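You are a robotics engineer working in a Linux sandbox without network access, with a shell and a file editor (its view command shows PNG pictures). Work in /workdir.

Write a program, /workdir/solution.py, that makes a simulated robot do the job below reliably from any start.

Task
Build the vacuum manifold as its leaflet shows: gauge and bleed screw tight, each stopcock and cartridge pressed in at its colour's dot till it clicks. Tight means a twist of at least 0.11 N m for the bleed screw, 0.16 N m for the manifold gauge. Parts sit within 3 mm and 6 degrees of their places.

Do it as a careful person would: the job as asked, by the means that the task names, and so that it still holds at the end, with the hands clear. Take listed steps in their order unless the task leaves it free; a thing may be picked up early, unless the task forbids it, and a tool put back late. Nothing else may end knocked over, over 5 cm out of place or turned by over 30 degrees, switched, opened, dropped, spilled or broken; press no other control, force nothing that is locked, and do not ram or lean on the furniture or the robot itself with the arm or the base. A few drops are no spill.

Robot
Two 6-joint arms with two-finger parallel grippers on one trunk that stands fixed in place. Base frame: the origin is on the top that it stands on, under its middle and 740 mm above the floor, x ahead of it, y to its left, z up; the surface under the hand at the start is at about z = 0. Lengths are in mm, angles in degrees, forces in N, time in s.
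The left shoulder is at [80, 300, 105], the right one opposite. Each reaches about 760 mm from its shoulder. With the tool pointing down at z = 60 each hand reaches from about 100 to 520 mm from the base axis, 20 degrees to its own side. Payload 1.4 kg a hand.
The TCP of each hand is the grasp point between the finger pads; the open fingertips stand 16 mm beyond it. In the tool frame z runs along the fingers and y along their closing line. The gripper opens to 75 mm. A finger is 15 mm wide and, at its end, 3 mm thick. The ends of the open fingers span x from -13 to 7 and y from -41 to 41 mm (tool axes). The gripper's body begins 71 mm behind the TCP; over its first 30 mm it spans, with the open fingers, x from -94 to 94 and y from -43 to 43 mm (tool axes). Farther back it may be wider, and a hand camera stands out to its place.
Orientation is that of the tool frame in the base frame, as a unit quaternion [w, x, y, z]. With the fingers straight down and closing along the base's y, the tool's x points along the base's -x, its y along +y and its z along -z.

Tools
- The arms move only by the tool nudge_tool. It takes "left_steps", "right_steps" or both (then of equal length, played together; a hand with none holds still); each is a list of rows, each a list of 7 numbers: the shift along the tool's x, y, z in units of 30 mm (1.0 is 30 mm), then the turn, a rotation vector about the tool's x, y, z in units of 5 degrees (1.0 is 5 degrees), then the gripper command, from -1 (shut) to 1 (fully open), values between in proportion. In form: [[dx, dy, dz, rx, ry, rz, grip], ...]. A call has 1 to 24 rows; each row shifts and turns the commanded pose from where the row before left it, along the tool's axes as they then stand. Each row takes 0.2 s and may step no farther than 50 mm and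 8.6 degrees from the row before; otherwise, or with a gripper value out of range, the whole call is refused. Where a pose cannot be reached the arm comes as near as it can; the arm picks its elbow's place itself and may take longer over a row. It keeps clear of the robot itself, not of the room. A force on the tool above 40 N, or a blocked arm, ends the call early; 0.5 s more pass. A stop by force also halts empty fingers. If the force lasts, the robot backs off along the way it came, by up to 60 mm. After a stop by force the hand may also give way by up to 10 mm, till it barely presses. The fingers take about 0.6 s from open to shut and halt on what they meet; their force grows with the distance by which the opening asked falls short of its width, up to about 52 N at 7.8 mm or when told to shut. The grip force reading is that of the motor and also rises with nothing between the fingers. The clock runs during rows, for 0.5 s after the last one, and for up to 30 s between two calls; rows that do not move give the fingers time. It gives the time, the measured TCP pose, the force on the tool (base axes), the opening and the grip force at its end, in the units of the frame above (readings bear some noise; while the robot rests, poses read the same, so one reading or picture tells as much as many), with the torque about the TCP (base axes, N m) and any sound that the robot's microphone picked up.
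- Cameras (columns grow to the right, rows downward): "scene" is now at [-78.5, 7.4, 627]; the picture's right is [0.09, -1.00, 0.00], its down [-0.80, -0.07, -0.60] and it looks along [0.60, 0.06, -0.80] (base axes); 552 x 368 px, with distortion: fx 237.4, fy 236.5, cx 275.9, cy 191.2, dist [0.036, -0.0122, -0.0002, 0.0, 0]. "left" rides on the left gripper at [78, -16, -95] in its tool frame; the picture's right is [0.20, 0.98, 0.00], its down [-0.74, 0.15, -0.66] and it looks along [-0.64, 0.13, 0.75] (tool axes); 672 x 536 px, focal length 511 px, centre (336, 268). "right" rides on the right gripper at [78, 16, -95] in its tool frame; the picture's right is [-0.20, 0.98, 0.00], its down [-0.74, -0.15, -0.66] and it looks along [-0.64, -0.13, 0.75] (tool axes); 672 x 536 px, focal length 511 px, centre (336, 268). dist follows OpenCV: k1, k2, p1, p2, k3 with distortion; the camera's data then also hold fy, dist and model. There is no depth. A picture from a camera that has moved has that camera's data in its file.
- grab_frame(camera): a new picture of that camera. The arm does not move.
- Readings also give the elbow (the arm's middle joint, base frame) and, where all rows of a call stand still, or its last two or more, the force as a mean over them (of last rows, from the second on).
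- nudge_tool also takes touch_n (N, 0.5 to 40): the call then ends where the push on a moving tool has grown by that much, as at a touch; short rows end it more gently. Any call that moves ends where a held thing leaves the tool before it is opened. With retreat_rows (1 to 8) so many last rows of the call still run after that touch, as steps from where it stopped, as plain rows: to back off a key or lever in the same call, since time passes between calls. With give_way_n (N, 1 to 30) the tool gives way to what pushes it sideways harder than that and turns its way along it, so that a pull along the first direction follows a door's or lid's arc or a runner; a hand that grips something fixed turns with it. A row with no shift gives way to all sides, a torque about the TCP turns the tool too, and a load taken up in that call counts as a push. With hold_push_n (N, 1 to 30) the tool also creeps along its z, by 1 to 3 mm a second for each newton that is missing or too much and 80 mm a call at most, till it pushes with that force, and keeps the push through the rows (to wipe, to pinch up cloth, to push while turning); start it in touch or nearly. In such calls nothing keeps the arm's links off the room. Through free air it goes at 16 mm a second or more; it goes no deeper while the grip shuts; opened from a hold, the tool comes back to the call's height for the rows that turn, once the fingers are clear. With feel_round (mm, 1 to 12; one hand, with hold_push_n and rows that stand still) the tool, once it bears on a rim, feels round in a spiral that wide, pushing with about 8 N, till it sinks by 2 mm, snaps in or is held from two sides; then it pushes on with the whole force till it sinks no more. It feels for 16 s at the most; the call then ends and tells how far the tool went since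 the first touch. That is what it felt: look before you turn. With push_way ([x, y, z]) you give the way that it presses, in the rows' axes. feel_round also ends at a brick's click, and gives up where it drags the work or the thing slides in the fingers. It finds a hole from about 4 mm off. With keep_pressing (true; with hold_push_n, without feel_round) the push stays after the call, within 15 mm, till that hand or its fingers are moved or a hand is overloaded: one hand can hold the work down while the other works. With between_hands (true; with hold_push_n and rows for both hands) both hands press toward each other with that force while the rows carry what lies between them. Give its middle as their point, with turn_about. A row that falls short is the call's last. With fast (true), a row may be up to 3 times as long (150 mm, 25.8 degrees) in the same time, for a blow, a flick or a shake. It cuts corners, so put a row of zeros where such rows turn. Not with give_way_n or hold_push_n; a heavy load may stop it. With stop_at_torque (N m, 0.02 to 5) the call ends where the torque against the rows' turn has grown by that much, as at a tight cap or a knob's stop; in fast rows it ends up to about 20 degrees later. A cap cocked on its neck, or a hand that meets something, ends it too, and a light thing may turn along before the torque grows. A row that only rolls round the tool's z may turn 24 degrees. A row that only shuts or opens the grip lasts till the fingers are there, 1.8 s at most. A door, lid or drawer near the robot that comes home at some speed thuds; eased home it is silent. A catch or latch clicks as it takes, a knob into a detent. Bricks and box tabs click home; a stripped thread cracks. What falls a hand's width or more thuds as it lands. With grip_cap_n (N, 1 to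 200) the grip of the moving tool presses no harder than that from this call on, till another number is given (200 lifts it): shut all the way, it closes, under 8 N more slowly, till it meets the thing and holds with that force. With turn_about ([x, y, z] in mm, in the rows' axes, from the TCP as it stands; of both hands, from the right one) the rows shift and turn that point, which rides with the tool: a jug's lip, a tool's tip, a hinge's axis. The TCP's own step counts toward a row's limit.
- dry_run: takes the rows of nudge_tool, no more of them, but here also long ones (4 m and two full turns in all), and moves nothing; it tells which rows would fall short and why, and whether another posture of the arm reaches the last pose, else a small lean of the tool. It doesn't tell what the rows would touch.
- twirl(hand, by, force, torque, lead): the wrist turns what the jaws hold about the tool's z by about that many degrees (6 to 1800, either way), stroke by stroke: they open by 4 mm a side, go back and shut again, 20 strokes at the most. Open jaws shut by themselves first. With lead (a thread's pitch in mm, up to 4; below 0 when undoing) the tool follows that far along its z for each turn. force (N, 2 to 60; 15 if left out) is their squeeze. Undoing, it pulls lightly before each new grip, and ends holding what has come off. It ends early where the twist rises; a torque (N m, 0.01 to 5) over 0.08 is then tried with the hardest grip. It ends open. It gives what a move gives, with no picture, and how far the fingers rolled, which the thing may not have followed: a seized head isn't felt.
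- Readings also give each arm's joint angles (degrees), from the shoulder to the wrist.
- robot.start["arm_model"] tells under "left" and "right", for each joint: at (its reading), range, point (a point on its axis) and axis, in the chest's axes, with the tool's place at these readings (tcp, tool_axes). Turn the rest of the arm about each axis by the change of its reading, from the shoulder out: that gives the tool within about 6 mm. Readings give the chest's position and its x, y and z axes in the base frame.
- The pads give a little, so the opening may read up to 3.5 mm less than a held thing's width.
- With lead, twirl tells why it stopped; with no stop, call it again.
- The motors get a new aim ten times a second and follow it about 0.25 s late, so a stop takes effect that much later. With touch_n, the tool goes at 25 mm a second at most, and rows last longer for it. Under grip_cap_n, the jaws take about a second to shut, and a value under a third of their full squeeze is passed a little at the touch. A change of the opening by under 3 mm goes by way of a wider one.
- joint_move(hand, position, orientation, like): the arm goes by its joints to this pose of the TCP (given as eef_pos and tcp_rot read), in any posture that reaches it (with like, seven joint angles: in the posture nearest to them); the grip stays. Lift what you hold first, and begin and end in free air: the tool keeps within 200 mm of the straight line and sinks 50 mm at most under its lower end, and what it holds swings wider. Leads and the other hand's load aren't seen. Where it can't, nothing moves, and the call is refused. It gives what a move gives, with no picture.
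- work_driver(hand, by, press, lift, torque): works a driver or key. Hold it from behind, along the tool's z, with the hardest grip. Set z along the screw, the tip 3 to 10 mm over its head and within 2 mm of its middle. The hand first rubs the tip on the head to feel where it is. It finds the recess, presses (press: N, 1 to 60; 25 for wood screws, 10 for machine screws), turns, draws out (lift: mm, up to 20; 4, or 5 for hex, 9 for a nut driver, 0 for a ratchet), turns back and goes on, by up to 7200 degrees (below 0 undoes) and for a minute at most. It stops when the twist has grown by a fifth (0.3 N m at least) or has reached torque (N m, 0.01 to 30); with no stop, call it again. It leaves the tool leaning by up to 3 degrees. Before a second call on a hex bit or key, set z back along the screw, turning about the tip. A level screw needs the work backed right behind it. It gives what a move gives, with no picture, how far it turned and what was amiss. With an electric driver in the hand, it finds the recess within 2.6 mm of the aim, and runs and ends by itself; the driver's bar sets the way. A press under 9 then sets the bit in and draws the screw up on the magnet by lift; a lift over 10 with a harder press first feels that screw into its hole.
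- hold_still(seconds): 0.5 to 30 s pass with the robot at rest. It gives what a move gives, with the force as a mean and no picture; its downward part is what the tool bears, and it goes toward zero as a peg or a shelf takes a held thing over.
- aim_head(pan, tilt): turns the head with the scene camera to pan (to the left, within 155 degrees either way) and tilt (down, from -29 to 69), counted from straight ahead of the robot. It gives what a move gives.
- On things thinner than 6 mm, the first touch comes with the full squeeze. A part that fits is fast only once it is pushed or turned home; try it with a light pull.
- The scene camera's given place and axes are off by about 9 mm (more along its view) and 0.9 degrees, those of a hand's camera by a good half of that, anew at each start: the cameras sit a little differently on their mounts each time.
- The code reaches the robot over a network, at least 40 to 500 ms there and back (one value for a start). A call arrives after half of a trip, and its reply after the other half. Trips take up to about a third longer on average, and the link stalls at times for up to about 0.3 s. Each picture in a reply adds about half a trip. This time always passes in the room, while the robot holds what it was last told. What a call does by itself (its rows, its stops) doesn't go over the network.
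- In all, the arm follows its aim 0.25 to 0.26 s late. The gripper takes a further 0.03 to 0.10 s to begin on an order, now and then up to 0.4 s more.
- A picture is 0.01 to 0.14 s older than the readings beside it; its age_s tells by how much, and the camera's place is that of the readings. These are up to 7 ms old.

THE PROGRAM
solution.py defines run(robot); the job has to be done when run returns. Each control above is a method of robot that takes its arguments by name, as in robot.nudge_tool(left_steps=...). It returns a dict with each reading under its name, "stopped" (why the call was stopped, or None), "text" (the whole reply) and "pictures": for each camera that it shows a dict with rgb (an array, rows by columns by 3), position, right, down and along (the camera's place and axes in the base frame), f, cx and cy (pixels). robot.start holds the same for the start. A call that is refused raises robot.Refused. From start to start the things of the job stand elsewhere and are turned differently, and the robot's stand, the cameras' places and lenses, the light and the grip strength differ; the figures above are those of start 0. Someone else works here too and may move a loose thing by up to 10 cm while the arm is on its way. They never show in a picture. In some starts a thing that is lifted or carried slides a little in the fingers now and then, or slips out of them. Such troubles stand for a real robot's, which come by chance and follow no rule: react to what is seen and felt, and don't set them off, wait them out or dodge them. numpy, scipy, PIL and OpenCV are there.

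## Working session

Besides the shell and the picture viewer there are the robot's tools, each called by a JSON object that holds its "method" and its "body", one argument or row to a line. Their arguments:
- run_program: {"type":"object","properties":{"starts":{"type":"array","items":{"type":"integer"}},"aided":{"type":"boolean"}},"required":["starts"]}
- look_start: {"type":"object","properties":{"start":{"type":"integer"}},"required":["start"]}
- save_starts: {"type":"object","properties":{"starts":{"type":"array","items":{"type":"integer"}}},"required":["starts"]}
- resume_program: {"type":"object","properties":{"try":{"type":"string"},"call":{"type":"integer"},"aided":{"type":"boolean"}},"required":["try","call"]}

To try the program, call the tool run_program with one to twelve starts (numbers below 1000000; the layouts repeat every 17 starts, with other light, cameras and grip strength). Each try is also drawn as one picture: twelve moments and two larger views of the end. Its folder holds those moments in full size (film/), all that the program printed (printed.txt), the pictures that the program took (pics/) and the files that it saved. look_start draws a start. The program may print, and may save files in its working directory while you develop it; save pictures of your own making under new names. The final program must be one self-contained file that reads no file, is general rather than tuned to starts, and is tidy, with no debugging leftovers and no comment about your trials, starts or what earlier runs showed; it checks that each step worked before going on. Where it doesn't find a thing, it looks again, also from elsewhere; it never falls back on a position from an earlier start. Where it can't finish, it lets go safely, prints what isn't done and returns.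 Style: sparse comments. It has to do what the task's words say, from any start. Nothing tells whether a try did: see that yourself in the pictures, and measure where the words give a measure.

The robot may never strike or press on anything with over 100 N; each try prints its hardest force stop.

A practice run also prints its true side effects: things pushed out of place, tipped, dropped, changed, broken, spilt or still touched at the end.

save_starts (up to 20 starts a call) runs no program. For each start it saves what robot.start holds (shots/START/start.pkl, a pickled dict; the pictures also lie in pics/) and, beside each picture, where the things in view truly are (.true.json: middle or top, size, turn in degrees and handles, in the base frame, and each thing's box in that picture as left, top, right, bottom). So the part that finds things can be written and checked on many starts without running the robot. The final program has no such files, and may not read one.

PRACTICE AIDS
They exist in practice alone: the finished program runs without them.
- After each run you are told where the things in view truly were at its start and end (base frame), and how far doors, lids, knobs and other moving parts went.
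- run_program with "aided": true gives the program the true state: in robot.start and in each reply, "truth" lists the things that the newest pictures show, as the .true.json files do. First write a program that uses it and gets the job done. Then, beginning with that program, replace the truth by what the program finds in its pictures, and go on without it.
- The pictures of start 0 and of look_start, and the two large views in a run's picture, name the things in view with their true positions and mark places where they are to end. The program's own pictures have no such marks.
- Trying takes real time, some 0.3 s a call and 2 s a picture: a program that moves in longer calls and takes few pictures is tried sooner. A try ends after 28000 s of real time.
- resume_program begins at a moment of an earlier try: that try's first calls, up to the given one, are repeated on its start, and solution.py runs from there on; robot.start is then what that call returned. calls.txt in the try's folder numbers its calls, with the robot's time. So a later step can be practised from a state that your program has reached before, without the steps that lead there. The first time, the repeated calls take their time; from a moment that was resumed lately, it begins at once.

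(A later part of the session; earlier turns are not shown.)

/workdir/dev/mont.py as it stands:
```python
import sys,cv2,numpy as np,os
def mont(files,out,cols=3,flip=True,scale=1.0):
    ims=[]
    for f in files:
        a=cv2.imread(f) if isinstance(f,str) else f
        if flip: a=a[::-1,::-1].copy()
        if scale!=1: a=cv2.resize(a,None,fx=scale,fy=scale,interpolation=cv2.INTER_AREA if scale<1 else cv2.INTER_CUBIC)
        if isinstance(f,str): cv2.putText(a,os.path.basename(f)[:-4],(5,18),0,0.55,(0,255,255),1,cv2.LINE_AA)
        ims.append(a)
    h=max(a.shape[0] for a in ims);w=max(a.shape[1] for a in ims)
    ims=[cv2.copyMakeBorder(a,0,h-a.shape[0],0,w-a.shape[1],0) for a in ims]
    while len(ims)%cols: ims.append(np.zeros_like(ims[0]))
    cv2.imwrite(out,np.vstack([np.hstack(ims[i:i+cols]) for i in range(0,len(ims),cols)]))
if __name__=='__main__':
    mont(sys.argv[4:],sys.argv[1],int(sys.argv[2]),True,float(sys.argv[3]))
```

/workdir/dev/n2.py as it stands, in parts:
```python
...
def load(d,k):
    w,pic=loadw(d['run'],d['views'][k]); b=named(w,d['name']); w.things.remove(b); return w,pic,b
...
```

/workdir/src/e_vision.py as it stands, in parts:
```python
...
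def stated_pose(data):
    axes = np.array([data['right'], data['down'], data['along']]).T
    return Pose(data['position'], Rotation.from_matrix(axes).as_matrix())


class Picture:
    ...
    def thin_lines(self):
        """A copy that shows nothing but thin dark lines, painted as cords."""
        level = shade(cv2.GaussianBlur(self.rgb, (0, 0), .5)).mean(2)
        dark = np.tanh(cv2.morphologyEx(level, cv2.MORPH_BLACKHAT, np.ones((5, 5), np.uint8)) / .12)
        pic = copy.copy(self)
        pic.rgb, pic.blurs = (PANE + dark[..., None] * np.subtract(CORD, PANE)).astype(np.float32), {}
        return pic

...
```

```bash
cd /workdir; sed -n 351,700p src/j_job.py
```

```text
        arm.travel(self.above(arm, parent, seat, depth + 20))
        seen = self.check_hold(arm, parent)
        watched = second_look and self.watch(other, part)
        if watched:
            seen += self.glance(other, part, parent)
        if not any(body.root is parent.root for body in seen):
            raise Trouble(f'the {parent.name} is not where it was')
        return [other] if watched else []

    @staticmethod
    def above(arm, parent, seat, height):
        """The tool's pose with the held part this far above its seat."""
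        return raised(parent.pose @ seat, height) @ arm.held.local.inv()

    @staticmethod
    def height(part, parent, seat):
        return ((parent.pose.inv() @ part.pose) @ ends_of(part))[:, 2].max() - seat.p[2]

    def push(self, arm, parent, seat, force):
        goal = self.above(arm, parent, seat, max(self.height(arm.held, parent, seat) - .5, 0))
        arm.press(goal, [-Z * force * share for share in (.4, .7, .9, 1, 1)], arm.held.pose.p)
        self.tell('pressed %g' % force, arm, parent, seat)

    def tell(self, what, arm, parent, seat):
        note(what, (parent.pose.inv() @ arm.held.pose).minus(seat), arm.reply[arm.side + '_ft_force'], arm.clicked)

    def hook_in(self, arm, parent, seat, depth, helpers, attempt):
        """Sets a long part in by one corner, draws it against an end and a side of its seat, and levels it."""
        part, ways = arm.held, []
        length, width, inward = FITS[part.kind]
        for signs in itertools.product((1, -1), (1, -1), (0,)):
            corner, locals_ = np.multiply(signs, [length, width, 0]) / 2, []
            for x, y, z, pitch, roll in HOOK:
                R = rot([-100 * roll / corner[1], 100 * pitch / corner[0], 0])
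                locals_.append(Pose(corner - R @ corner + np.multiply(signs, [x, y, 0]) * inward + Z * (depth + z), R))
            if all(arm.solve(self.above(arm, parent, seat @ local, 0), arm.q) is not None for local in locals_):
                ways.append(locals_)
        if not ways:
            raise Trouble(f'no room to set the {part.name} in')
        first, *rest = ways[attempt % len(ways)]
        arm.line(self.above(arm, parent, seat @ first, 0), 6)
        self.inspect(arm, parent, helpers)
        arm.settle(self.above(arm, parent, seat @ first, 0), 1.8, 2)
        self.tell('hover', arm, parent, seat @ first)
        arm.trace([self.above(arm, parent, seat @ local, 0) for local in rest], 2.5)

    def peg_in(self, arm, parent, seat, depth, helpers, attempt):
        """Lowers a round part into its hole. It rocks upright on the way, as joints in motion follow best."""
        part, angle = arm.held, 2.4 * attempt
        target = flat(*np.array([np.cos(angle), np.sin(angle)]) * .75 * np.sqrt(max(attempt - 1, 0))) @ seat
        axis = parent.pose.R.T @ unit((part.pose.p - arm.chain.points[0]) * [1, 1, 0])

        def over(height):
            return self.above(arm, parent, target.moved(np.r_[0, 0, 0, axis * .2 * height]), depth + height)
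        for run_up in range(4):
            arm.line(over(12), 6)
            arm.line(over(3), 2.5)
            if run_up == 0:
                self.inspect(arm, parent, helpers)
            self.tell('hover', arm, parent, target)
            if norm(((parent.pose.inv() @ part.pose).p - target.p)[:2]) < .7 + .15 * run_up:
                break
        arm.line(over(-4), 1.5)

    def inspect(self, arm, parent, helpers):
        self.check_hold(arm, parent)
        for helper in helpers:
            self.glance(helper, arm.held, parent)

    def enter(self, arm, parent, seat, step, helpers, attempt):
        """One try at getting the held part home in its seat; true if it went."""
        part, arm.clicked = arm.held, False
        (self.hook_in if part.kind in FITS else self.peg_in)(arm, parent, seat, step.depth, helpers, attempt)
        self.tell('down', arm, parent, seat)
        inside = step.depth - min(2.4, .5 * step.depth)
        if self.height(part, parent, seat) > inside:
            self.push(arm, parent, seat, 3.5)
        for force in (13, 19, 26) if step.snaps else (4, 8):
            height = self.height(part, parent, seat)
            if height > (step.depth - .7 if step.snaps and force < 20 else inside):
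                break
            if 3 < height < inside and not arm.clicked:
                arm.line(self.above(arm, parent, seat, 0), 4)
            if not arm.clicked:
                self.push(arm, parent, seat, force)
            if arm.clicked if step.snaps else self.height(part, parent, seat) < max(2.2, .3 * step.depth):
                return True
        if not arm.clicked:
            arm.line(self.above(arm, parent, seat, step.depth + 12), 4)
        return arm.clicked

    def release(self, arm, parent, seat):
        part = arm.held
        hold = HOLDS[sort_of(part)]
        arm.command([(arm.aim + arm.q) / 2, arm.q])
        arm.held, arm.weight, arm.way = None, 0., np.zeros(6)
        arm.grip(hold.width + hold.spare)
        part.put(parent, seat, [.45, .45, .4, .4, .4, 5 if sort_of(part) == 'stopcock' else .3])
        arm.rise(30)

    def sits(self, arm, part, seat):
        seen = part in self.glance(arm, part)
        if not seen:
            part.loosen([1, 1, 3, 2, 2, 1])
            seen = self.look(arm, part) or self.look(arm, part, 40 * arm.sign)
        note('left at', part.local.minus(seat), seen)
        return seen and self.height(part, part.parent, seat) < 2.6

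    def install(self, step, attempt):
        part, parent = self.named[step.part], self.named[step.parent]
        if part.parent in self.world.arms:
            part.slide(1.5)
        else:
            self.fetch(part, parent.pose @ step.seat, step.depth, attempt)
        arm = part.parent
        if arm.steep and step.snaps and sort_of(part) == 'stopcock':
            # Stood loosely in its port, it can be taken anew with its handle the right way.
            self.install(step._replace(seat=raised(step.seat, 15), depth=6, snaps=False), attempt)
            return self.install(step, 0)
        seat = self.facing(arm, parent, step.seat, step.depth)
        if not seat and arm.steep:
            self.put_down(arm)
            raise Trouble(f'the {part.name} has to be taken another way')
        seat = seat or step.seat
        helpers = self.carry(arm, parent, seat, step.depth, attempt > 0 or part.kind in MAJOR)
        if not any(self.enter(arm, parent, seat, step, helpers, i) for i in range(7)):
            raise Trouble(f'the {part.name} does not go in')
        self.release(arm, parent, seat)
        if not self.sits(arm, part, seat) and not arm.clicked:
            part.lose()
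            raise Trouble(f'the {part.name} does not sit in its place')

    # ------------------------------------------------------------ turning

    def wrench(self, arm, step, pitch, roll):
        """The tool round the knob, leaning by pitch and turned clockwise by roll from the arm's plane."""
        part = self.named[step.part]
        middle = part.parent.pose @ [*part.local.p[:2], step.tight + HOLDS[step.part].height + .5]
        R = hand_axes(arm.bearing(middle) - roll, pitch)
        return Pose(middle - R @ PAD, R)

    def tighten(self, step):
        part, hold = self.named[step.part], HOLDS[step.part]
        costs = {(arm, pitch): pitch / 3 + norm(part.pose.p - arm.chain.points[0]) / 20
                 + max(self.stance(arm, part, self.wrench(arm, step, pitch, roll), 3) for roll in (-STROKE, -40, 0, 40, STROKE))
                 for arm in self.world.arms for pitch in (0, 8, 16, 24, 32)}
        arm, pitch = min(costs, key=costs.get)
        if costs[arm, pitch] == np.inf:
            raise Trouble(f'no way to turn the {part.name}')

        def sweep(start, end, pace=7.4, **options):
            rolls = np.linspace(start, end, int(abs(end - start) / pace) + 2)[1:]
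            return arm.follow(arm.angles([self.wrench(arm, step, pitch, roll) for roll in rolls]), **options)

        def take(opening):
            arm.grip(opening)
            if arm.width < hold.width - 3.5:
                raise Trouble(f'the fingers missed the {part.name}')

        def let_go():
            arm.opening = hold.width + 14
            arm.command([arm.q] * 3)
            return wrap(arm.bearing(part.pose.p) - arm.pose.yaw + 180)

        def holds():
            """Whether the knob bears a hard twist without giving way."""
            for _ in range(45):
                yielded, borne = arm.twist(-Z * .58), arm.reply[arm.side + '_wrist_torque'][2]
                note('hold', yielded, arm.reply[arm.side + '_wrist_torque'])
                if yielded < .45 and borne > .32:
                    return True
                if yielded > 2 and borne < .12 or arm.slack(arm.q) < 1:
                    break
            return False

        hover = raised(self.wrench(arm, step, pitch + 12, 0), 32)
        self.park(self.other(arm), hover)
        arm.opening = hold.width + 16
        arm.travel(hover)
        if part not in self.glance(arm, part):
            raise Trouble(f'the {part.name} is not where it was')
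        arm.line(self.wrench(arm, step, pitch, 0), 6)
        self.glance(arm, part)
        note('wrench', arm.side, pitch, costs[arm, pitch])
        seat = Pose([*step.seat.p[:2], step.tight])
        part.put(part.parent, Pose([*part.local.p[:2], step.tight]), [.4, .4, 2, .3, .3, .01])
        roll, tight = 0, False
        for _ in range(24):
            sweep(roll, -STROKE)
            take(hold.width - 4)
            free = sweep(-STROKE, STROKE, stop_at_torque=.12)
            note('stroke', arm.width, arm.reply[arm.side + '_ft_force'], arm.reply[arm.side + '_wrist_torque'], arm.pose.minus(self.wrench(arm, step, pitch, STROKE)))
            if not free:
                sweep(let_go(), -45)
                take(0)
                free = sweep(-45, -3, 2, stop_at_torque=.25)
                note('twist', free, arm.q[5], arm.aim[5], arm.reply[arm.side + '_wrist_torque'])
                tight = holds()
            roll = let_go()
            if tight:
                break
        arm.line(hover)
        if not (tight and self.sits(arm, part, seat)):
            raise Trouble(f'the {part.name} is not tight')

    # ------------------------------------------------------------ finding a part again

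    def peek(self, point, way, distance):
        """A picture of the point from as near the given direction as an arm gets, or None."""
        views = [(unit(tool @ arm.camera.local.p - point) @ unit(way) - .15 * i - more / 1000, arm, tool)
                 for i, arm in enumerate(self.nearest(point))
                 for turn, pitch, more in itertools.product(range(-100, 101, 20), (-20, -8, 5, 15, 25, 38), (0, 40))
                 for tool in [self.viewpoint(arm, point, turn, pitch, distance + more)]]
        for _, arm, tool in sorted(views, key=lambda view: -view[0]):
            if arm.solve(tool) is not None:
                self.park(self.other(arm), tool)
                if self.view(arm, point, [tool]):
                    self.glance(arm)
                    arm.latest.pose, arm.latest.others = arm.camera.pose, self.world.scene()
                    return arm.latest

    def suspects(self, finder, near):
        """Lists of poses, each for one thing that looks like the part; the table is searched outward from near."""
        if finder.sort in FITS:
            pic = self.head.picture()
            pic.others = self.world.scene()
            yield finder.resting(pic, near)
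        points = sorted(itertools.product((170, 330, 490), range(-360, 361, 180)), key=lambda xy: norm(xy - near.p[:2]))
        for way, xy in itertools.product((Z, Z - X + Y, Z - X - Y), [near.p[:2], *points]):
            top = 999 - render(self.world.scene(self.world.arms), np.r_[xy, 999], -Z[None])[0][0]
            pic = self.peek(np.r_[xy, top + 8], way, 290)
            if pic and finder.sort in FITS:
                yield finder.resting(pic, Pose(np.r_[xy, 0], near.R))
            elif pic:
                found = [finder.tumbled(pic, spot) for spot in finder.strays(pic)]
                yield from sorted(filter(None, found), key=lambda fits: -fits[0][0])

    def examine(self, finder, fits, holes):
        """Looks at a suspect from two sides; gives its pose if it is the part."""
        guess = fits[0][1]
        point = guess @ finder.middle
        back = unit((self.nearest(point)[0].chain.points[0] - point) * [1, 1, 0])
        self.world.room.append((finder.shape, guess))
        pics = [self.peek(point, Z + rot(Z * side) @ back, 240 if finder.sort in FITS else 210) for side in (50, -50)]
        self.world.room.pop()
        if not all(pics):
            return None
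        poses = [pose for _, pose in fits[:6]] + [pose for pose in holes if norm(pose @ finder.middle - point) < 45]
        if finder.sort not in FITS:
            poses += [pose for _, pose in finder.tumbled(pics[0], point - Z * 10)[:5]] + [Pose(point - finder.middle - Z * 10)]
        share, pose = finder.ranked(pics, poses)[0]
        apart = self.world.clearance(pose @ (Z * HOLDS[finder.sort].height)[None], self.world.arms, False)[0] > 2
        note('examined', '%.2f %.2f' % (fits[0][0], share), pose @ finder.middle, pose.tilt, apart)
        return pose if share > finder.shape.need + .12 and (apart or finder.sort in FITS) else None

    def find(self, step):
        """Looks for a part that has got away; true if it was found."""
        part, seat = self.named[step.part], self.named[step.parent].pose @ step.seat
        finder, holes = Finder(self.world, part), [seat, raised(seat, .7 * step.depth), self.homes.get(part, part.pose)]
        for arm in self.world.arms:
            arm.grip(OPEN)
        poses = (self.examine(finder, fits, holes) for fits in self.suspects(finder, part.pose)
                 if fits and fits[0][0] > part.shape.need)
        pose = next(filter(None, poses), None)
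        if pose:
            part.put(None, self.mouth_up(finder, pose) if part.kind == 'vial' else pose, [1.2, 1.2, 1.2, 1.5, 1.5, 1.5])
            self.world.things.append(part)
        return bool(pose)

    def mouth_up(self, finder, pose):
        """The pose of a vial, turned end for end if its bottom was taken for its top."""
        ends = [pose, pose @ Pose(Z * 55, rot(X * 180))]
        middle = pose @ (Z * 27.5)
        ends.sort(key=lambda end: -end.R[:, 2] @ (2.5 * Z + unit(self.nearest(middle)[0].chain.points[0] - middle)))
        self.world.room.append((finder.shape, pose))
        pic = self.peek(ends[0] @ (Z * 55), ends[0].R[:, 2] + .4 * Z, 200)
        self.world.room.pop()
        if pic is None:
            raise Trouble('the mouth of the vial cannot be seen')
        return ends[not finder.is_mouth(pic, finder.fit([pic], ends[0])[1])]

    # ------------------------------------------------------------ the whole

    def recover(self):
        """Brings the hands into the open after something went wrong."""
        for arm in self.world.arms:
            with contextlib.suppress(Trouble):
                if not arm.held and arm.width > arm.opening + 1:
                    arm.command([arm.q])
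                    arm.grip(arm.width + 14)
                if arm.gaps([arm.q])[0] < 40:
                    arm.rise(35)
        for arm in self.world.arms * 2:
            if not arm.held:
                with contextlib.suppress(Trouble):
                    self.park(arm)

    def let_go(self):
        """Lays down whatever a hand still holds."""
        for arm in self.world.arms:
            if arm.held:
                self.put_down(arm)

    def do(self, step):
        part, placed = self.named[step.part], False
        for attempt in range(8):
            try:
                if attempt in (4, 6):
                    self.let_go()
                self.check_table()
                if part not in self.world.things and not self.find(step):
                    print(f'the {part.name} is nowhere to be seen')
                    break
                if not placed:
                    self.install(step, attempt)
                    placed = True
                if step.tight:
                    self.tighten(step)
                return
            except (Trouble, self.robot.Refused) as trouble:
                print(f'{trouble}; trying again')
                self.recover()
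        raise Trouble(f'the {step.part} could not be fitted')


def run(robot):
    job, left = Job(robot), list(LEAFLET)
    try:
        job.survey()
        while left:
            job.do(left[0])
            del left[0]
    except (Trouble, robot.Refused) as trouble:
        print(f'{trouble}. Not done: ' + ', '.join(step.part for step in left))
        with contextlib.suppress(Trouble, robot.Refused):
            job.let_go()
    else:
        print('The manifold is built.')
    job.recover()
```

```bash
cd /workdir; cat dev/build.py; cat dev/xe.py; ls dev; ls runs
```

```text
import sys,glob,os
o=dict(RESUME=None,FROM=None,UNTIL=None,SAVE=1,X=None)
o.update(a.split('=') for a in sys.argv[1:])
s=''.join(open(f).read() for f in sorted(glob.glob('/workdir/src/*.py')))
if o['RESUME']:
    r,c=o['RESUME'].split(':'); o['RESUME']=glob.glob(f'/workdir/runs/{r}/ck_{c}.pkl')[0]
    for l in open(os.path.dirname(o['RESUME'])+'/notes.txt'):
        if l.startswith('== '+c.replace('_',' ')): print(l)
s+='\n\n'+''.join(f'{k}={(int(v) if str(v).isdigit() else v)!r}\n' for k,v in o.items() if k!='X')+open('/workdir/dev/harness.py').read()
if o['X']: s+='\n'+open('/workdir/dev/'+o['X']).read()
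open('/workdir/solution.py','w').write(s); compile(s,'s','exec')
_travel=Arm.travel; DUE={}
def travel_(s,goal,*a,**k):
    if s.held and s.held.name in DUE:
        u=DUE.pop(s.held.name); q=s.reach(goal,None); path=s.paced(s.route(q,22),30); n=min(len(path),max(1,int(len(path)*u)))
        s.follow(path[:n]); at=s.held.pose.p
        s.note(s.robot.nudge_tool(**{s.side+'_steps':[[0,0,0,0,0,0,min(1,2*(s.width+8)/75-1)]]*3}))
        print('INDUCED',s.held.name,at.round(),'%d/%d'%(n,len(path)))
        s.command([s.aim]*4)
    return _travel(s,goal,*a,**k)
Arm.travel=travel_
T={'vial':'amber vial','screw':'bleed screw','gauge':'manifold gauge','insert':'vial insert','lid':'manifold lid','chamber':'manifold chamber'}
_find=Job.find
def find_(s,step):
    r=_find(s,step); p=s.named[step.part]; c=p.pose@(Z*p.shape.skin[:,2].max()/2)
    ts=[t for t in s.robot.grab_frame(camera='scene').get('truth') or [] if t['name']==T.get(sort_of(p),p.name)]
    t=min(ts,key=lambda t:norm(t['centre']-c),default=None)
    print('FOUND' if r else 'NOTFOUND',c.round(),'%.0f'%p.pose.tilt,'true',t and (t['centre'],t['tilt'])); return r
Job.find=find_
def run(robot):
    rob=DBG['rob']=Rob(robot)
    rng=np.random.default_rng(int(abs(robot.start['left_eef_pos'][0])*1000+abs(robot.start['right_eef_pos'][2])*10))
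    c=rng.choice(list(COLOURS)); names=PLAN(c)
    for n,p in names:
        if rng.random()<p: DUE[n]=rng.uniform(.05,1.15)
    if not TIGHTEN: Job.tighten=lambda *a:0
    job=Job(rob); job.survey()
    for step in LEAFLET:
        if step.part not in dict(names): continue
        checkpoint(job,step.part)
        try: job.do(step)
        except Exception as e:
            note(traceback.format_exc()[-900:]); print('FAILED',repr(e))
            with contextlib.suppress(Exception): job.let_go()
            job.recover()
            if step.part in FITS or 'stopcock' in step.part: break
    job.recover(); flush(); pickle.dump((rob.log,AIMS,FITLOG),open('log.pkl','wb'))
TIGHTEN=0
PLAN=lambda c:[('insert',1),('vial 1',1),('chamber',.5),('lid',.5),('screw',1),('gauge',1),(c+' stopcock',1),(c+' cartridge',1)]
G.json
an1.py
ba.py
base0.py
build.py
cams.pkl
cmp.py
d.py
data.py
dry.py
dry2.py
e1.py
e2.py
e3.py
e4.py
e5.py
e6.py
e7.py
e8.py
e9.py
ed.py
f1.py
gshapes.py
harness.py
kin0.py
l1.py
l2.py
l3.py
l4.py
l5.py
l6.py
l7.py
l8.py
l9.py
lib.py
m1.py
m2.py
m3.py
m4.py
m5.py
mont.py
mounts.pkl
n1.py
n2.py
n3.py
n4.py
n5.py
n6.py
n7.py
n8.py
p1.py
p2.py
p3.py
p4.py
s1.py
s2.py
s3.py
s4.py
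s5.py
s6.py
s7.py
sh.py
show4.py
smoke.py
t1.py
t2.py
t3.py
t4.py
t5.py
t6.py
t7.py
t8.py
u1.py
u2.py
u3.py
u4.py
u5.py
u6.py
u7.py
u8.py
u9.py
w1.py
w2.py
x0.py
x1.py
x2.py
xa.py
xb.py
xd.py
xe.py
z.py
003_start0
004_start0
005_start0
005_start10
005_start3
005_start7
006_start0
007_start0
008_start0
009_start0
010_start1
010_start2
010_start3
010_start4
015_start0
015_start1
015_start3
015_start4
017_start11
017_start15
017_start16
017_start2
017_start5
017_start6
017_start8
017_start9
018_start0
018_start10
018_start12
018_start13
018_start14
018_start3
018_start7
019_start17
019_start18
019_start19
019_start20
019_start21
019_start24
019_start25
019_start27
019_start29
019_start30
019_start31
019_start32
020_start34
020_start36
020_start39
020_start42
```

```bash
cd /workdir; cat dev/harness.py; cat dev/s6.py; cat dev/lib.py; cat dev/d.py; cat dev/z.py; cat dev/smoke.py; cat dev/ed.py; ls shots; ls runs/020_start36 | head -30
```

```text
import pickle, time, sys, io, traceback, re
np.set_printoptions(precision=1,suppress=True,linewidth=200)
NOTES=open('notes.txt','w')
_print=print
def note(*a):
    _print('  [%d]'%DBG['rob'].n,*['%.1f'%v if isinstance(v,float) else v for v in a],file=NOTES,flush=True)
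def print(*a):
    note(*a); _print('[%d]'%DBG['rob'].n,*a)
class Rob:
    def __init__(s,robot): s.r=robot; s.start=robot.start; s.Refused=robot.Refused; s.n=0; s.log=[]; s.truth={}
    def __getattr__(s,name):
        def call(**k):
            try: r=getattr(s.r,name)(**k)
            except s.Refused as e:
                note('REFUSED',name,str(e)[:200]); raise
            s.n+=1
            for t in r.get('truth') or []: s.truth[t['name']]=t
            s.log.append((s.n,name,k,{a:b for a,b in r.items() if a not in('pictures',)}))
            for l in r['text'].split('\n'):
                if name!='grab_frame' and not re.match(r'(t:|left_|right_|chest|head pan|truth|(left|right) joints allow)',l): note('<%s> %s'%(name,l[:260]))
            return r
        return call
class Pk(pickle.Pickler):
    def persistent_id(s,o): return 'robot' if isinstance(o,Rob) else None
def unpickle(f,rob):
    class U(pickle.Unpickler):
        def persistent_load(s,i): return rob
        def find_class(s,m,n): return globals()[n] if n in globals() and not m.startswith(('numpy','builtins')) else super().find_class(m,n)
    return U(f).load()
def dump(o,f):
    import types
    m=sys.modules.setdefault(Job.__module__,types.ModuleType(Job.__module__))
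    for k,v in list(globals().items()):
        if isinstance(v,type): setattr(m,k,v)
    Pk(f).dump(o)
DBG=dict(pic=None,fits=[],n=0,rob=None)
def flush():
    pic=DBG['pic']
    if pic is None: return
    k=2; a=cv2.resize(pic.rgb.astype(np.uint8)[:,:,::-1],None,fx=k,fy=k,interpolation=cv2.INTER_CUBIC)
    txt=[]
    for g,f in DBG['fits']:
        e=f.edges; ok=getattr(f,'seen',None)
        if ok is None or len(ok)!=e.n: ok=np.zeros(e.n,bool)
        for uv,o in zip(e.uv,ok): cv2.circle(a,tuple(((uv+.5)*k*4-2).astype(int)),6 if pic.grain==1 else 3,((0,255,0) if getattr(f,'good',1) else (255,255,0)) if o else (0,0,255),-1,cv2.LINE_AA,2)
        txt.append('%s %.2f n%d s%.0f%s'%(g,f.share,f.count,f.surprise,'' if getattr(f,'good',1) else ' BAD'))
        FITLOG.append((DBG['n'],pic.grain,g,f.share,f.count,e.n,f.surprise,getattr(f,'good',None)))
    if pic.rgb.shape[1]>600: a=a[::-1,::-1].copy()
    for i,t in enumerate(['call %d'%DBG['n']]+txt): cv2.putText(a,t,(8,30+30*i),0,.9,(0,255,255),2,cv2.LINE_AA)
    cv2.imwrite('d%04d.jpg'%DBG['n'],a,[1,70])
    bad=[t for t in txt if 'BAD' in t]
    if bad: note('pic',DBG['n'],'; '.join(bad))
    DBG['pic']=None
_fit=World.fit
def fit_(s,pic,group,*a,**k):
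    if DBG['pic'] is None or DBG['n']!=DBG['rob'].n:
        flush(); DBG.update(pic=pic,fits=[],n=DBG['rob'].n)
        if SAVE:
            with open('w%04d.pkl'%DBG['n'],'wb') as f: dump((s,{**vars(pic),'rgb':cv2.imencode('.jpg',pic.rgb.astype(np.uint8),[1,97,cv2.IMWRITE_JPEG_SAMPLING_FACTOR,cv2.IMWRITE_JPEG_SAMPLING_FACTOR_444])[1],'blurs':{}}),f)
    f=_fit(s,pic,group,*a,**k); DBG['fits'].append((getattr(group[0],'name','fingers'),f)); return f
World.fit=fit_
_glance=Job.glance
def glance_(s,*a,**k):
    r=_glance(s,*a,**k); flush(); return r
Job.glance=glance_
_note=Arm.note
def note_(s,reply):
    _note(s,reply)
    if hasattr(s,'aim'): AIMS.append((DBG['rob'].n,s.side,s.aim.copy(),s.q.copy(),np.r_[reply[s.side+'_ft_force'],reply[s.side+'_wrist_torque']],s.held and s.held.name,s.pose.p,s.pose.R,s.held and s.held.pose.p,s.held and s.held.pose.R))
Arm.note=note_; AIMS=[]; FITLOG=[]
def checkpoint(job,name):
    with open('ck_%s.pkl'%name.replace(' ','_'),'wb') as f: dump((job,name,DBG['rob'].n),f)
    _print('==',name,'call',DBG['rob'].n,'%.0fs'%(time.time()-T0),'cpu %.0f'%time.process_time(),file=NOTES,flush=True)
T0=time.time()
def run(robot):
    rob=DBG['rob']=Rob(robot); skip=None; job=None
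    try:
        if RESUME:
            job,skip,rob.n=unpickle(open(RESUME,'rb'),rob); skip=FROM or skip
        else:
            job=Job(rob); job.survey()
        for step in LEAFLET:
            if skip and step.part!=skip: continue
            skip=None
            checkpoint(job,step.part)
            if step.part==UNTIL: break
            job.do(step)
        else:
            for arm in job.world.arms: job.park(arm)
            print('all done')
    except Exception as e:
        note(traceback.format_exc()[-900:]); print('ENDED',repr(e))
        if job:
            for side in('scene','left','right'): rob.grab_frame(camera=side)
            checkpoint(job,'end')
    flush(); pickle.dump((rob.log,AIMS,FITLOG),open('log.pkl','wb'))
import sys; sys.path.insert(0,'/workdir/dev')
from s4 import *
import lib
class Stop(Exception): pass
class Fake:
    Refused=KeyError
    def __init__(s,st): s.start=st
    def grab_frame(s,camera):
        if camera!='scene': raise Stop
        return s.start
    def aim_head(s,**k): print('  LOOK AGAIN'); raise Stop
def surveyed(s):
    st=pickle.load(open(f'shots/{s}/start.pkl','rb')); job=Job(Fake(st))
    try: job.survey()
    except Stop: pass
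    return job
if __name__=='__main__':
  for s in eval(sys.argv[1]):
    t=time.time(); job=surveyed(s); t=time.time()-t
    P=truth_poses(json.load(open(f'shots/{s}/pics/000_scene.true.json'))['things'])
    pic=job.head.picture()
    print(s,'%.0fs'%t,' '.join('%s%s %.2f'%(k[:3],job.named[k].pose.minus(p)[[0,1,5]].round().astype(int),job.world.fit(pic.thin_lines() if k=='chamber' else pic,job.named[k].family()).share) for k,p in P.items() if k in job.named),flush=True)
import glob,pickle,sys,time,json
sys.path.insert(0,'/workdir/dev')
from mont import mont
for _f in sorted(glob.glob('/workdir/src/*.py')): exec(compile(open(_f).read(),_f,'exec'))
np.set_printoptions(precision=2,suppress=True,linewidth=200)
def loadw(run,n):
    r=glob.glob(f'/workdir/runs/{run}*')[0]
    class U(pickle.Unpickler):
        def persistent_load(s,i): return None
        def find_class(s,m,k): return globals()[k] if k in globals() and not m.startswith(('numpy','builtins')) else super().find_class(m,k)
    w,d=U(open(f'{r}/w{int(n):04d}.pkl','rb')).load()
    pic=Picture.__new__(Picture); pic.__dict__.update(d); pic.rgb=cv2.imdecode(d['rgb'],1).astype(np.float32)
    return w,pic
def named(w,n): return [b for b in w.things if b.name==n][0]
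def side_view(pic,pose,half=22,z0=-6,z1=50,k=9):
    """rectify onto the plane through the axis facing the camera"""
    e=unit((pose.inv()@pic.pose.p)*[1,1,0]); t=np.cross(Z,e)
    xs,zs=np.meshgrid(np.arange(-half,half,1/k),np.arange(z1,z0,-1/k))
    a=lookup(pic.rgb,pic.project(pose@(xs[...,None]*t+zs[...,None]*Z)))
    a=(255*(a/255)**.7).astype(np.uint8)[:,:,::-1].copy()
    for z in range(-5,z1,5):
        y=int((z1-z)*k); cv2.line(a,(0,y),(14,y),(0,255,0),1); cv2.putText(a,str(z),(16,y+4),0,.4,(0,255,255))
    for x in range(-20,21,5): cv2.line(a,(int((x+half)*k),a.shape[0]-10),(int((x+half)*k),a.shape[0]),(0,255,0),1)
    return a
def note(*a): print('   ',*a)
def loadck(run,name):
    r=glob.glob(f'/workdir/runs/{run}*')[0]
    class U(pickle.Unpickler):
        def persistent_load(s,i): return None
        def find_class(s,m,k): return globals()[k] if k in globals() and not m.startswith(('numpy','builtins')) else super().find_class(m,k)
    return U(open(f'{r}/ck_{name}.pkl','rb')).load()[0]
import sys,glob; sys.path.insert(0,'/workdir/dev')
from mont import *
ims=[]; r=None
for a in sys.argv[1:]:
    if '_' in a: r=glob.glob(f'/workdir/runs/{a}')[0]; continue
    fs=sorted(glob.glob(r+'/d*.jpg')); ims.append(cv2.imread(min(fs,key=lambda f:abs(int(f[-8:-4])-int(a)))))
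n=len(ims)
mont(ims,'/workdir/v/a.png',min(n,3) if n!=4 else 2,False,{1:.9,2:.65,4:.6}.get(n,.42))
"""z.py NAME RUN n n RUN n : zoom on a body, refit with present code"""
import sys; sys.path.insert(0,'/workdir/dev')
from lib import *
def zoom(w,pic,b,fit,text,size=420,half=None):
    pic.pose=pic.camera.pose
    uv=pic.project(fit.pose@b.shape.skin); c=(uv.min(0)+uv.max(0))/2; h=half or max((uv.max(0)-uv.min(0)).max()/2+14,30); k=size/2/h
    M=np.array([[k,0,size/2-k*c[0]],[0,k,size/2-k*c[1]]])
    a=cv2.warpAffine((255*(pic.rgb/255)**.65).astype(np.uint8)[:,:,::-1],M,(size,size),flags=cv2.INTER_CUBIC)
    e=fit.edges; ok=getattr(fit,'seen',None)
    if ok is None or len(ok)!=e.n: ok=np.zeros(e.n,bool)
    for p,o in zip(e.uv,ok): cv2.circle(a,tuple(((M@[*p,1])*4).astype(int)),7,(0,255,0) if o else (0,0,255),-1,cv2.LINE_AA,2)
    a=a[::-1,::-1].copy(); cv2.putText(a,text,(4,16),0,.5,(0,255,255),1,cv2.LINE_AA); return a
if __name__=='__main__':
    ims=[]
    for a in sys.argv[1:]:
        if '_' in a: run=a; continue
        if not a.isdigit(): name=a; continue
        w,pic=loadw(run,a); b=named(w,name); f=w.fit(pic,[b])
        ims.append(zoom(w,pic,b,f,'%s %s %.2f n%d/%d s%.0f'%(run[-6:],a,f.share,f.count,f.edges.n,f.surprise)))
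    mont(ims,'/workdir/v/a.png',min(4,len(ims)),False,1)
"""runs the built solution.py against a stub that moves as told and shows stale pictures"""
import sys,os,pickle,runpy,numpy as np,shutil
os.makedirs('/tmp/smoke',exist_ok=True); os.chdir('/tmp/smoke')
G=runpy.run_path('/workdir/solution.py'); G=G['run'].__globals__
from scipy.spatial.transform import Rotation as Ro
st=pickle.load(open('/workdir/shots/3/start.pkl','rb'))
class Stub:
    class Refused(Exception): pass
    def __init__(s):
        s.start=st; s.r={k:v for k,v in st.items() if k not in('arm_model',)}; s.r['text']=''; s.r['stopped']=None; s.n=0
        s.ch={a:G['Chain'](st,a) for a in('left','right')}; s.q={a:np.array(st[a+'_joint angles'])[G['JOINTS']] for a in s.ch}
    def grab_frame(s,camera): return s.r
    def aim_head(s,**k): return s.r
    def joint_move(s,**k): return s.r
    def nudge_tool(s,**k):
        s.n+=1
        if s.n>int(sys.argv[1]): raise SystemExit('smoke ok')
        a='left' if 'left_steps' in k else 'right'; c=s.ch[a]; p=c.forward(s.q[a])
        for r in k[a+'_steps']:
            p=p@G['Pose'](np.array(r[:3])*30,G['rot'](np.array(r[3:6])*5)); s.q[a]=c.inverse(p,s.q[a],0,0)[0]
        x,y,z,w=Ro.from_matrix(p.R).as_quat()
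        s.r={**s.r,a+'_joint angles':list(np.insert(s.q[a],2,0)),a+'_eef_pos':list(p.p),a+'_tcp_rot':[w,x,y,z],a+'_gripper_width':(r[6]+1)*37.5}
        return s.r
G['run'](Stub())
def sub(f,a,b,n=1):
    p='/workdir/src/'+f if '/' not in f else '/workdir/'+f
    s=open(p).read(); assert s.count(a)>=1,(f,a[:60]); assert n!=1 or s.count(a)==1,('many',f,a[:60]); open(p,'w').write(s.replace(a,b))
def cut(f,a,b,new):
    p='/workdir/src/'+f if '/' not in f else '/workdir/'+f
    s=open(p).read(); i=s.index(a); j=s.index(b,i+1) if b else len(s); open(p,'w').write(s[:i]+new+s[j:])
0
1
10
11
12
13
14
15
16
2
3
4
5
6
7
8
9
calls.txt
ck_chamber.pkl
ck_gauge.pkl
ck_insert.pkl
ck_lid.pkl
ck_red_cartridge.pkl
ck_red_stopcock.pkl
ck_screw.pkl
ck_vial_1.pkl
d0002.jpg
d0003.jpg
d0006.jpg
d0009.jpg
d0012.jpg
d0015.jpg
d0020.jpg
d0023.jpg
d0026.jpg
d0029.jpg
d0032.jpg
d0035.jpg
d0037.jpg
d0042.jpg
d0049.jpg
d0055.jpg
d0060.jpg
d0064.jpg
d0067.jpg
d0068.jpg
d0071.jpg
```

{"method": "save_starts", "body": {
  "starts": [36,51,52,53,54,55,56,57,58,59,60,61,62,63,64,65,66,67]
}}

```text
shots/36: start.pkl, pics/000_scene.true.json, pics/000_right.true.json, pics/000_left.true.json
shots/51: start.pkl, pics/000_scene.true.json, pics/000_right.true.json, pics/000_left.true.json
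shots/52: start.pkl, pics/000_scene.true.json, pics/000_right.true.json, pics/000_left.true.json
shots/53: start.pkl, pics/000_scene.true.json, pics/000_right.true.json, pics/000_left.true.json
shots/54: start.pkl, pics/000_scene.true.json, pics/000_right.true.json, pics/000_left.true.json
shots/55: start.pkl, pics/000_scene.true.json, pics/000_right.true.json, pics/000_left.true.json
shots/56: start.pkl, pics/000_scene.true.json, pics/000_right.true.json, pics/000_left.true.json
shots/57: start.pkl, pics/000_scene.true.json, pics/000_right.true.json, pics/000_left.true.json
shots/58: start.pkl, pics/000_scene.true.json, pics/000_right.true.json, pics/000_left.true.json
shots/59: start.pkl, pics/000_scene.true.json, pics/000_right.true.json, pics/000_left.true.json
shots/60: start.pkl, pics/000_scene.true.json, pics/000_right.true.json, pics/000_left.true.json
shots/61: start.pkl, pics/000_scene.true.json, pics/000_right.true.json, pics/000_left.true.json
shots/62: start.pkl, pics/000_scene.true.json, pics/000_right.true.json, pics/000_left.true.json
shots/63: start.pkl, pics/000_scene.true.json, pics/000_right.true.json, pics/000_left.true.json
shots/64: start.pkl, pics/000_scene.true.json, pics/000_right.true.json, pics/000_left.true.json
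shots/65: start.pkl, pics/000_scene.true.json, pics/000_right.true.json, pics/000_left.true.json
shots/66: start.pkl, pics/000_scene.true.json, pics/000_right.true.json, pics/000_left.true.json
shots/67: start.pkl, pics/000_scene.true.json, pics/000_right.true.json, pics/000_left.true.json
```

```bash
cd /workdir; cat dev/s4.py | head -40; (OMP_NUM_THREADS=1 python dev/s6.py "[36,51,52,53,54,55,56,57,58]" > /tmp/a.txt 2>&1 &) ; OMP_NUM_THREADS=1 python dev/s6.py "range(59,68)" > /tmp/b.txt 2>&1; sleep 5; cat /tmp/a.txt /tmp/b.txt
```

```text
import sys; sys.path.insert(0,'/workdir/dev')
from lib import *
def truth_poses(T):
    T={t['name']:t for t in T}
    tp=lambda t:flat(t['centre'][0],t['centre'][1],0,t['yaw'])
    return {'base':tp(T['manifold base']),'insert':tp(T['vial insert']),'chamber':tp(T['manifold chamber']),'lid':tp(T['manifold lid']),
       'left tray':tp(T['manifold gauge'])@flat(-26,56),'right tray':tp(T['blue stopcock'])@flat(24,26.5)}
if __name__=='__main__':
  rng=np.random.default_rng(0)
  for s in eval(sys.argv[1]):
    st=pickle.load(open(f'shots/{s}/start.pkl','rb')); d=st['pictures']['scene']
    P=truth_poses(json.load(open(f'shots/{s}/pics/000_scene.true.json'))['things'])
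    class C: pose=stated_pose(d)
    pic=Picture(d,C); line=[]
    for k,p in P.items():
        t=time.time()
        members=[(SHAPES[k],Pose())]+[(SHAPES[a],Pose(b)) for a,b in STOCK.get(k,())]
        mid,half={'left tray':((340,240),(210,210)),'right tray':((360,-240),(210,210))}.get(k,((330,0),(280,210)))
        c=hunt(pic,members,[],mid,half,range(-165,0,30),6 if k=='chamber' else 10)
        fits=[Fit(pic,[(a,q@b) for a,b in members],[],np.diag([7,7,5,.7,.7,4.])**2,rng) for q in c[:6]]
        ok=[norm(f.pose.minus(p)[:2])<35 and abs(f.pose.minus(p)[5])<8 for f in fits]
        b=int(np.argmax([f.share for f in fits]))
        line.append('%s%s %d %.2f/%.2f %.0fs'%(k[:6],'' if ok[b] else ' WRONG',ok.index(True) if any(ok) else -1,fits[b].share,max([f.share for f,o in zip(fits,ok) if not o]+[0]),time.time()-t))
    print(s,' | '.join(line),flush=True)
36 54s bas[-9  2  0] 0.96 ins[-8  4  0] 0.97 cha[-237   27   -4] 0.57 lid[-8  3  0] 0.86 lef[-8  4  0] 0.99 rig[-8  3  0] 0.80
51 61s bas[-3  0 -1] 0.94 ins[-2  2 -1] 0.99 cha[-2 -2 -1] 0.84 lid[-2 -1 -1] 0.87 lef[ 2  2 -1] 0.98 rig[-6  1 -1] 0.77
52 61s bas[ -2 -11   0] 0.91 ins[  0 -11   0] 0.88 cha[  0 -13  -1] 0.87 lid[  0 -10   0] 0.73 lef[ 2 -9  0] 0.96 rig[ -3 -12  -1] 0.80
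53 61s bas[-5 -3  0] 0.94 ins[-2 -3  0] 0.94 cha[-4  0  1] 0.64 lid[-4 -2  0] 0.75 lef[-5 -1  0] 0.98 rig[-1 -3  0] 0.77
54 59s bas[-2 -6  0] 0.92 ins[ 0 -3  0] 1.00 cha[-2 -5  1] 0.81 lid[-1 -4  0] 0.99 lef[-1 -5  0] 0.99 rig[ 1 -4  0] 0.87
55 57s bas[-5 -8  1] 0.97 ins[-4 -9  0] 0.99 cha[-4 -8  0] 0.87 lid[-5 -7  1] 0.95 lef[-6 -8  0] 0.98 rig[ -1 -10   1] 0.85
56 58s bas[-1  6  1] 0.91 ins[1 6 0] 1.00 cha[2 8 1] 0.88 lid[1 8 0] 0.90 lef[-2  7  1] 0.97 rig[4 7 0] 0.80
57 56s bas[19 -2  0] 0.79 ins[20 -2  0] 0.98 cha[19 -1  0] 0.69 lid[21 -2  0] 0.76 lef[20 -3  0] 0.98 rig[18  0  0] 0.80
59 56s bas[-9 -6  0] 0.98 ins[-7 -6  1] 0.99 cha[-9 -4  0] 0.86 lid[-8 -4  0] 0.89 lef[-9 -4  0] 0.98 rig[-6 -6  0] 0.78
60 54s bas[ 7 -4 -1] 0.87 ins[ 9 -2  0] 0.89 cha[10 -3  1] 0.83 lid[10 -3  0] 0.92 lef[12 -2 -1] 0.98 rig[ 7 -2  0] 0.81
61 62s bas[-2  0  0] 0.97 ins[-1  1  0] 0.98 cha[-1  0  0] 0.75 lid[-1  1  0] 0.92 lef[-3  1  1] 0.99 rig[1 1 1] 0.82
  LOOK AGAIN
62 62s bas[-3  7  0] 0.79 ins[0 7 1] 0.84 cha[-444   83    3] 0.03 lid[-2  9  0] 0.82 lef[-1  9  1] 0.97 rig[-3  9  0] 0.78
63 60s bas[ 1 -9 -1] 0.97 ins[ 3 -7 -1] 0.99 cha[  3 -10   0] 0.77 lid[ 2 -9  0] 0.93 lef[ 4 -8 -1] 0.96 rig[-1 -7 -1] 0.83
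64 54s bas[-1 -9 -1] 0.94 ins[ 2 -6 -1] 0.98 cha[  1 -11  -1] 0.76 lid[  1 -10  -1] 0.90 lef[ 5 -8 -1] 0.97 rig[-4 -7 -1] 0.80
65 56s bas[-5  3  0] 0.93 ins[-3  2  1] 0.98 cha[-6  5  1] 0.67 lid[-4  5  1] 0.75 lef[-7  4  0] 0.99 rig[-4  4  0] 0.80
66 60s bas[ 6 -2 -1] 0.81 ins[ 9  1 -1] 0.99 cha[ 8 -2 -1] 0.76 lid[ 8 -2 -1] 0.94 lef[11  0 -1] 1.00 rig[6 0 0] 0.83
67 52s bas[2 4 1] 0.94 ins[4 5 0] 0.99 cha[3 6 0] 0.74 lid[4 5 0] 0.94 lef[4 5 1] 0.99 rig[6 5 1] 0.84
```

```bash
cd /workdir; cat /tmp/a.txt | tail -2; python - <<'E'
import cv2,numpy as np,sys
sys.path.insert(0,'dev')
from lib import *
ims=[]
for s in (36,62,53):
    st=pickle.load(open(f'shots/{s}/start.pkl','rb')); d=st['pictures']['scene']
    class C: pose=stated_pose(d)
    p=Picture(d,C)
    a=p.rgb[60:260,150:430].astype(np.uint8)[:,:,::-1]; b=p.thin_lines().rgb[60:260,150:430]
    b=np.clip((b[...,2]-70)*3.2,0,255).astype(np.uint8); b=np.dstack([b]*3)
    ims.append(cv2.resize(np.vstack([a,b]),None,fx=2.2,fy=2.2,interpolation=cv2.INTER_CUBIC))
cv2.imwrite('v/a.png',np.hstack(ims))
E
```

```text
57 56s bas[19 -2  0] 0.79 ins[20 -2  0] 0.98 cha[19 -1  0] 0.69 lid[21 -2  0] 0.76 lef[20 -3  0] 0.98 rig[18  0  0] 0.80
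58 56s bas[ 1 -6  0] 0.90 ins[ 2 -7  1] 1.00 cha[ 2 -5  0] 0.79 lid[ 2 -4  1] 0.85 lef[ 0 -6  0] 0.98 rig[ 4 -5  1] 0.85
```

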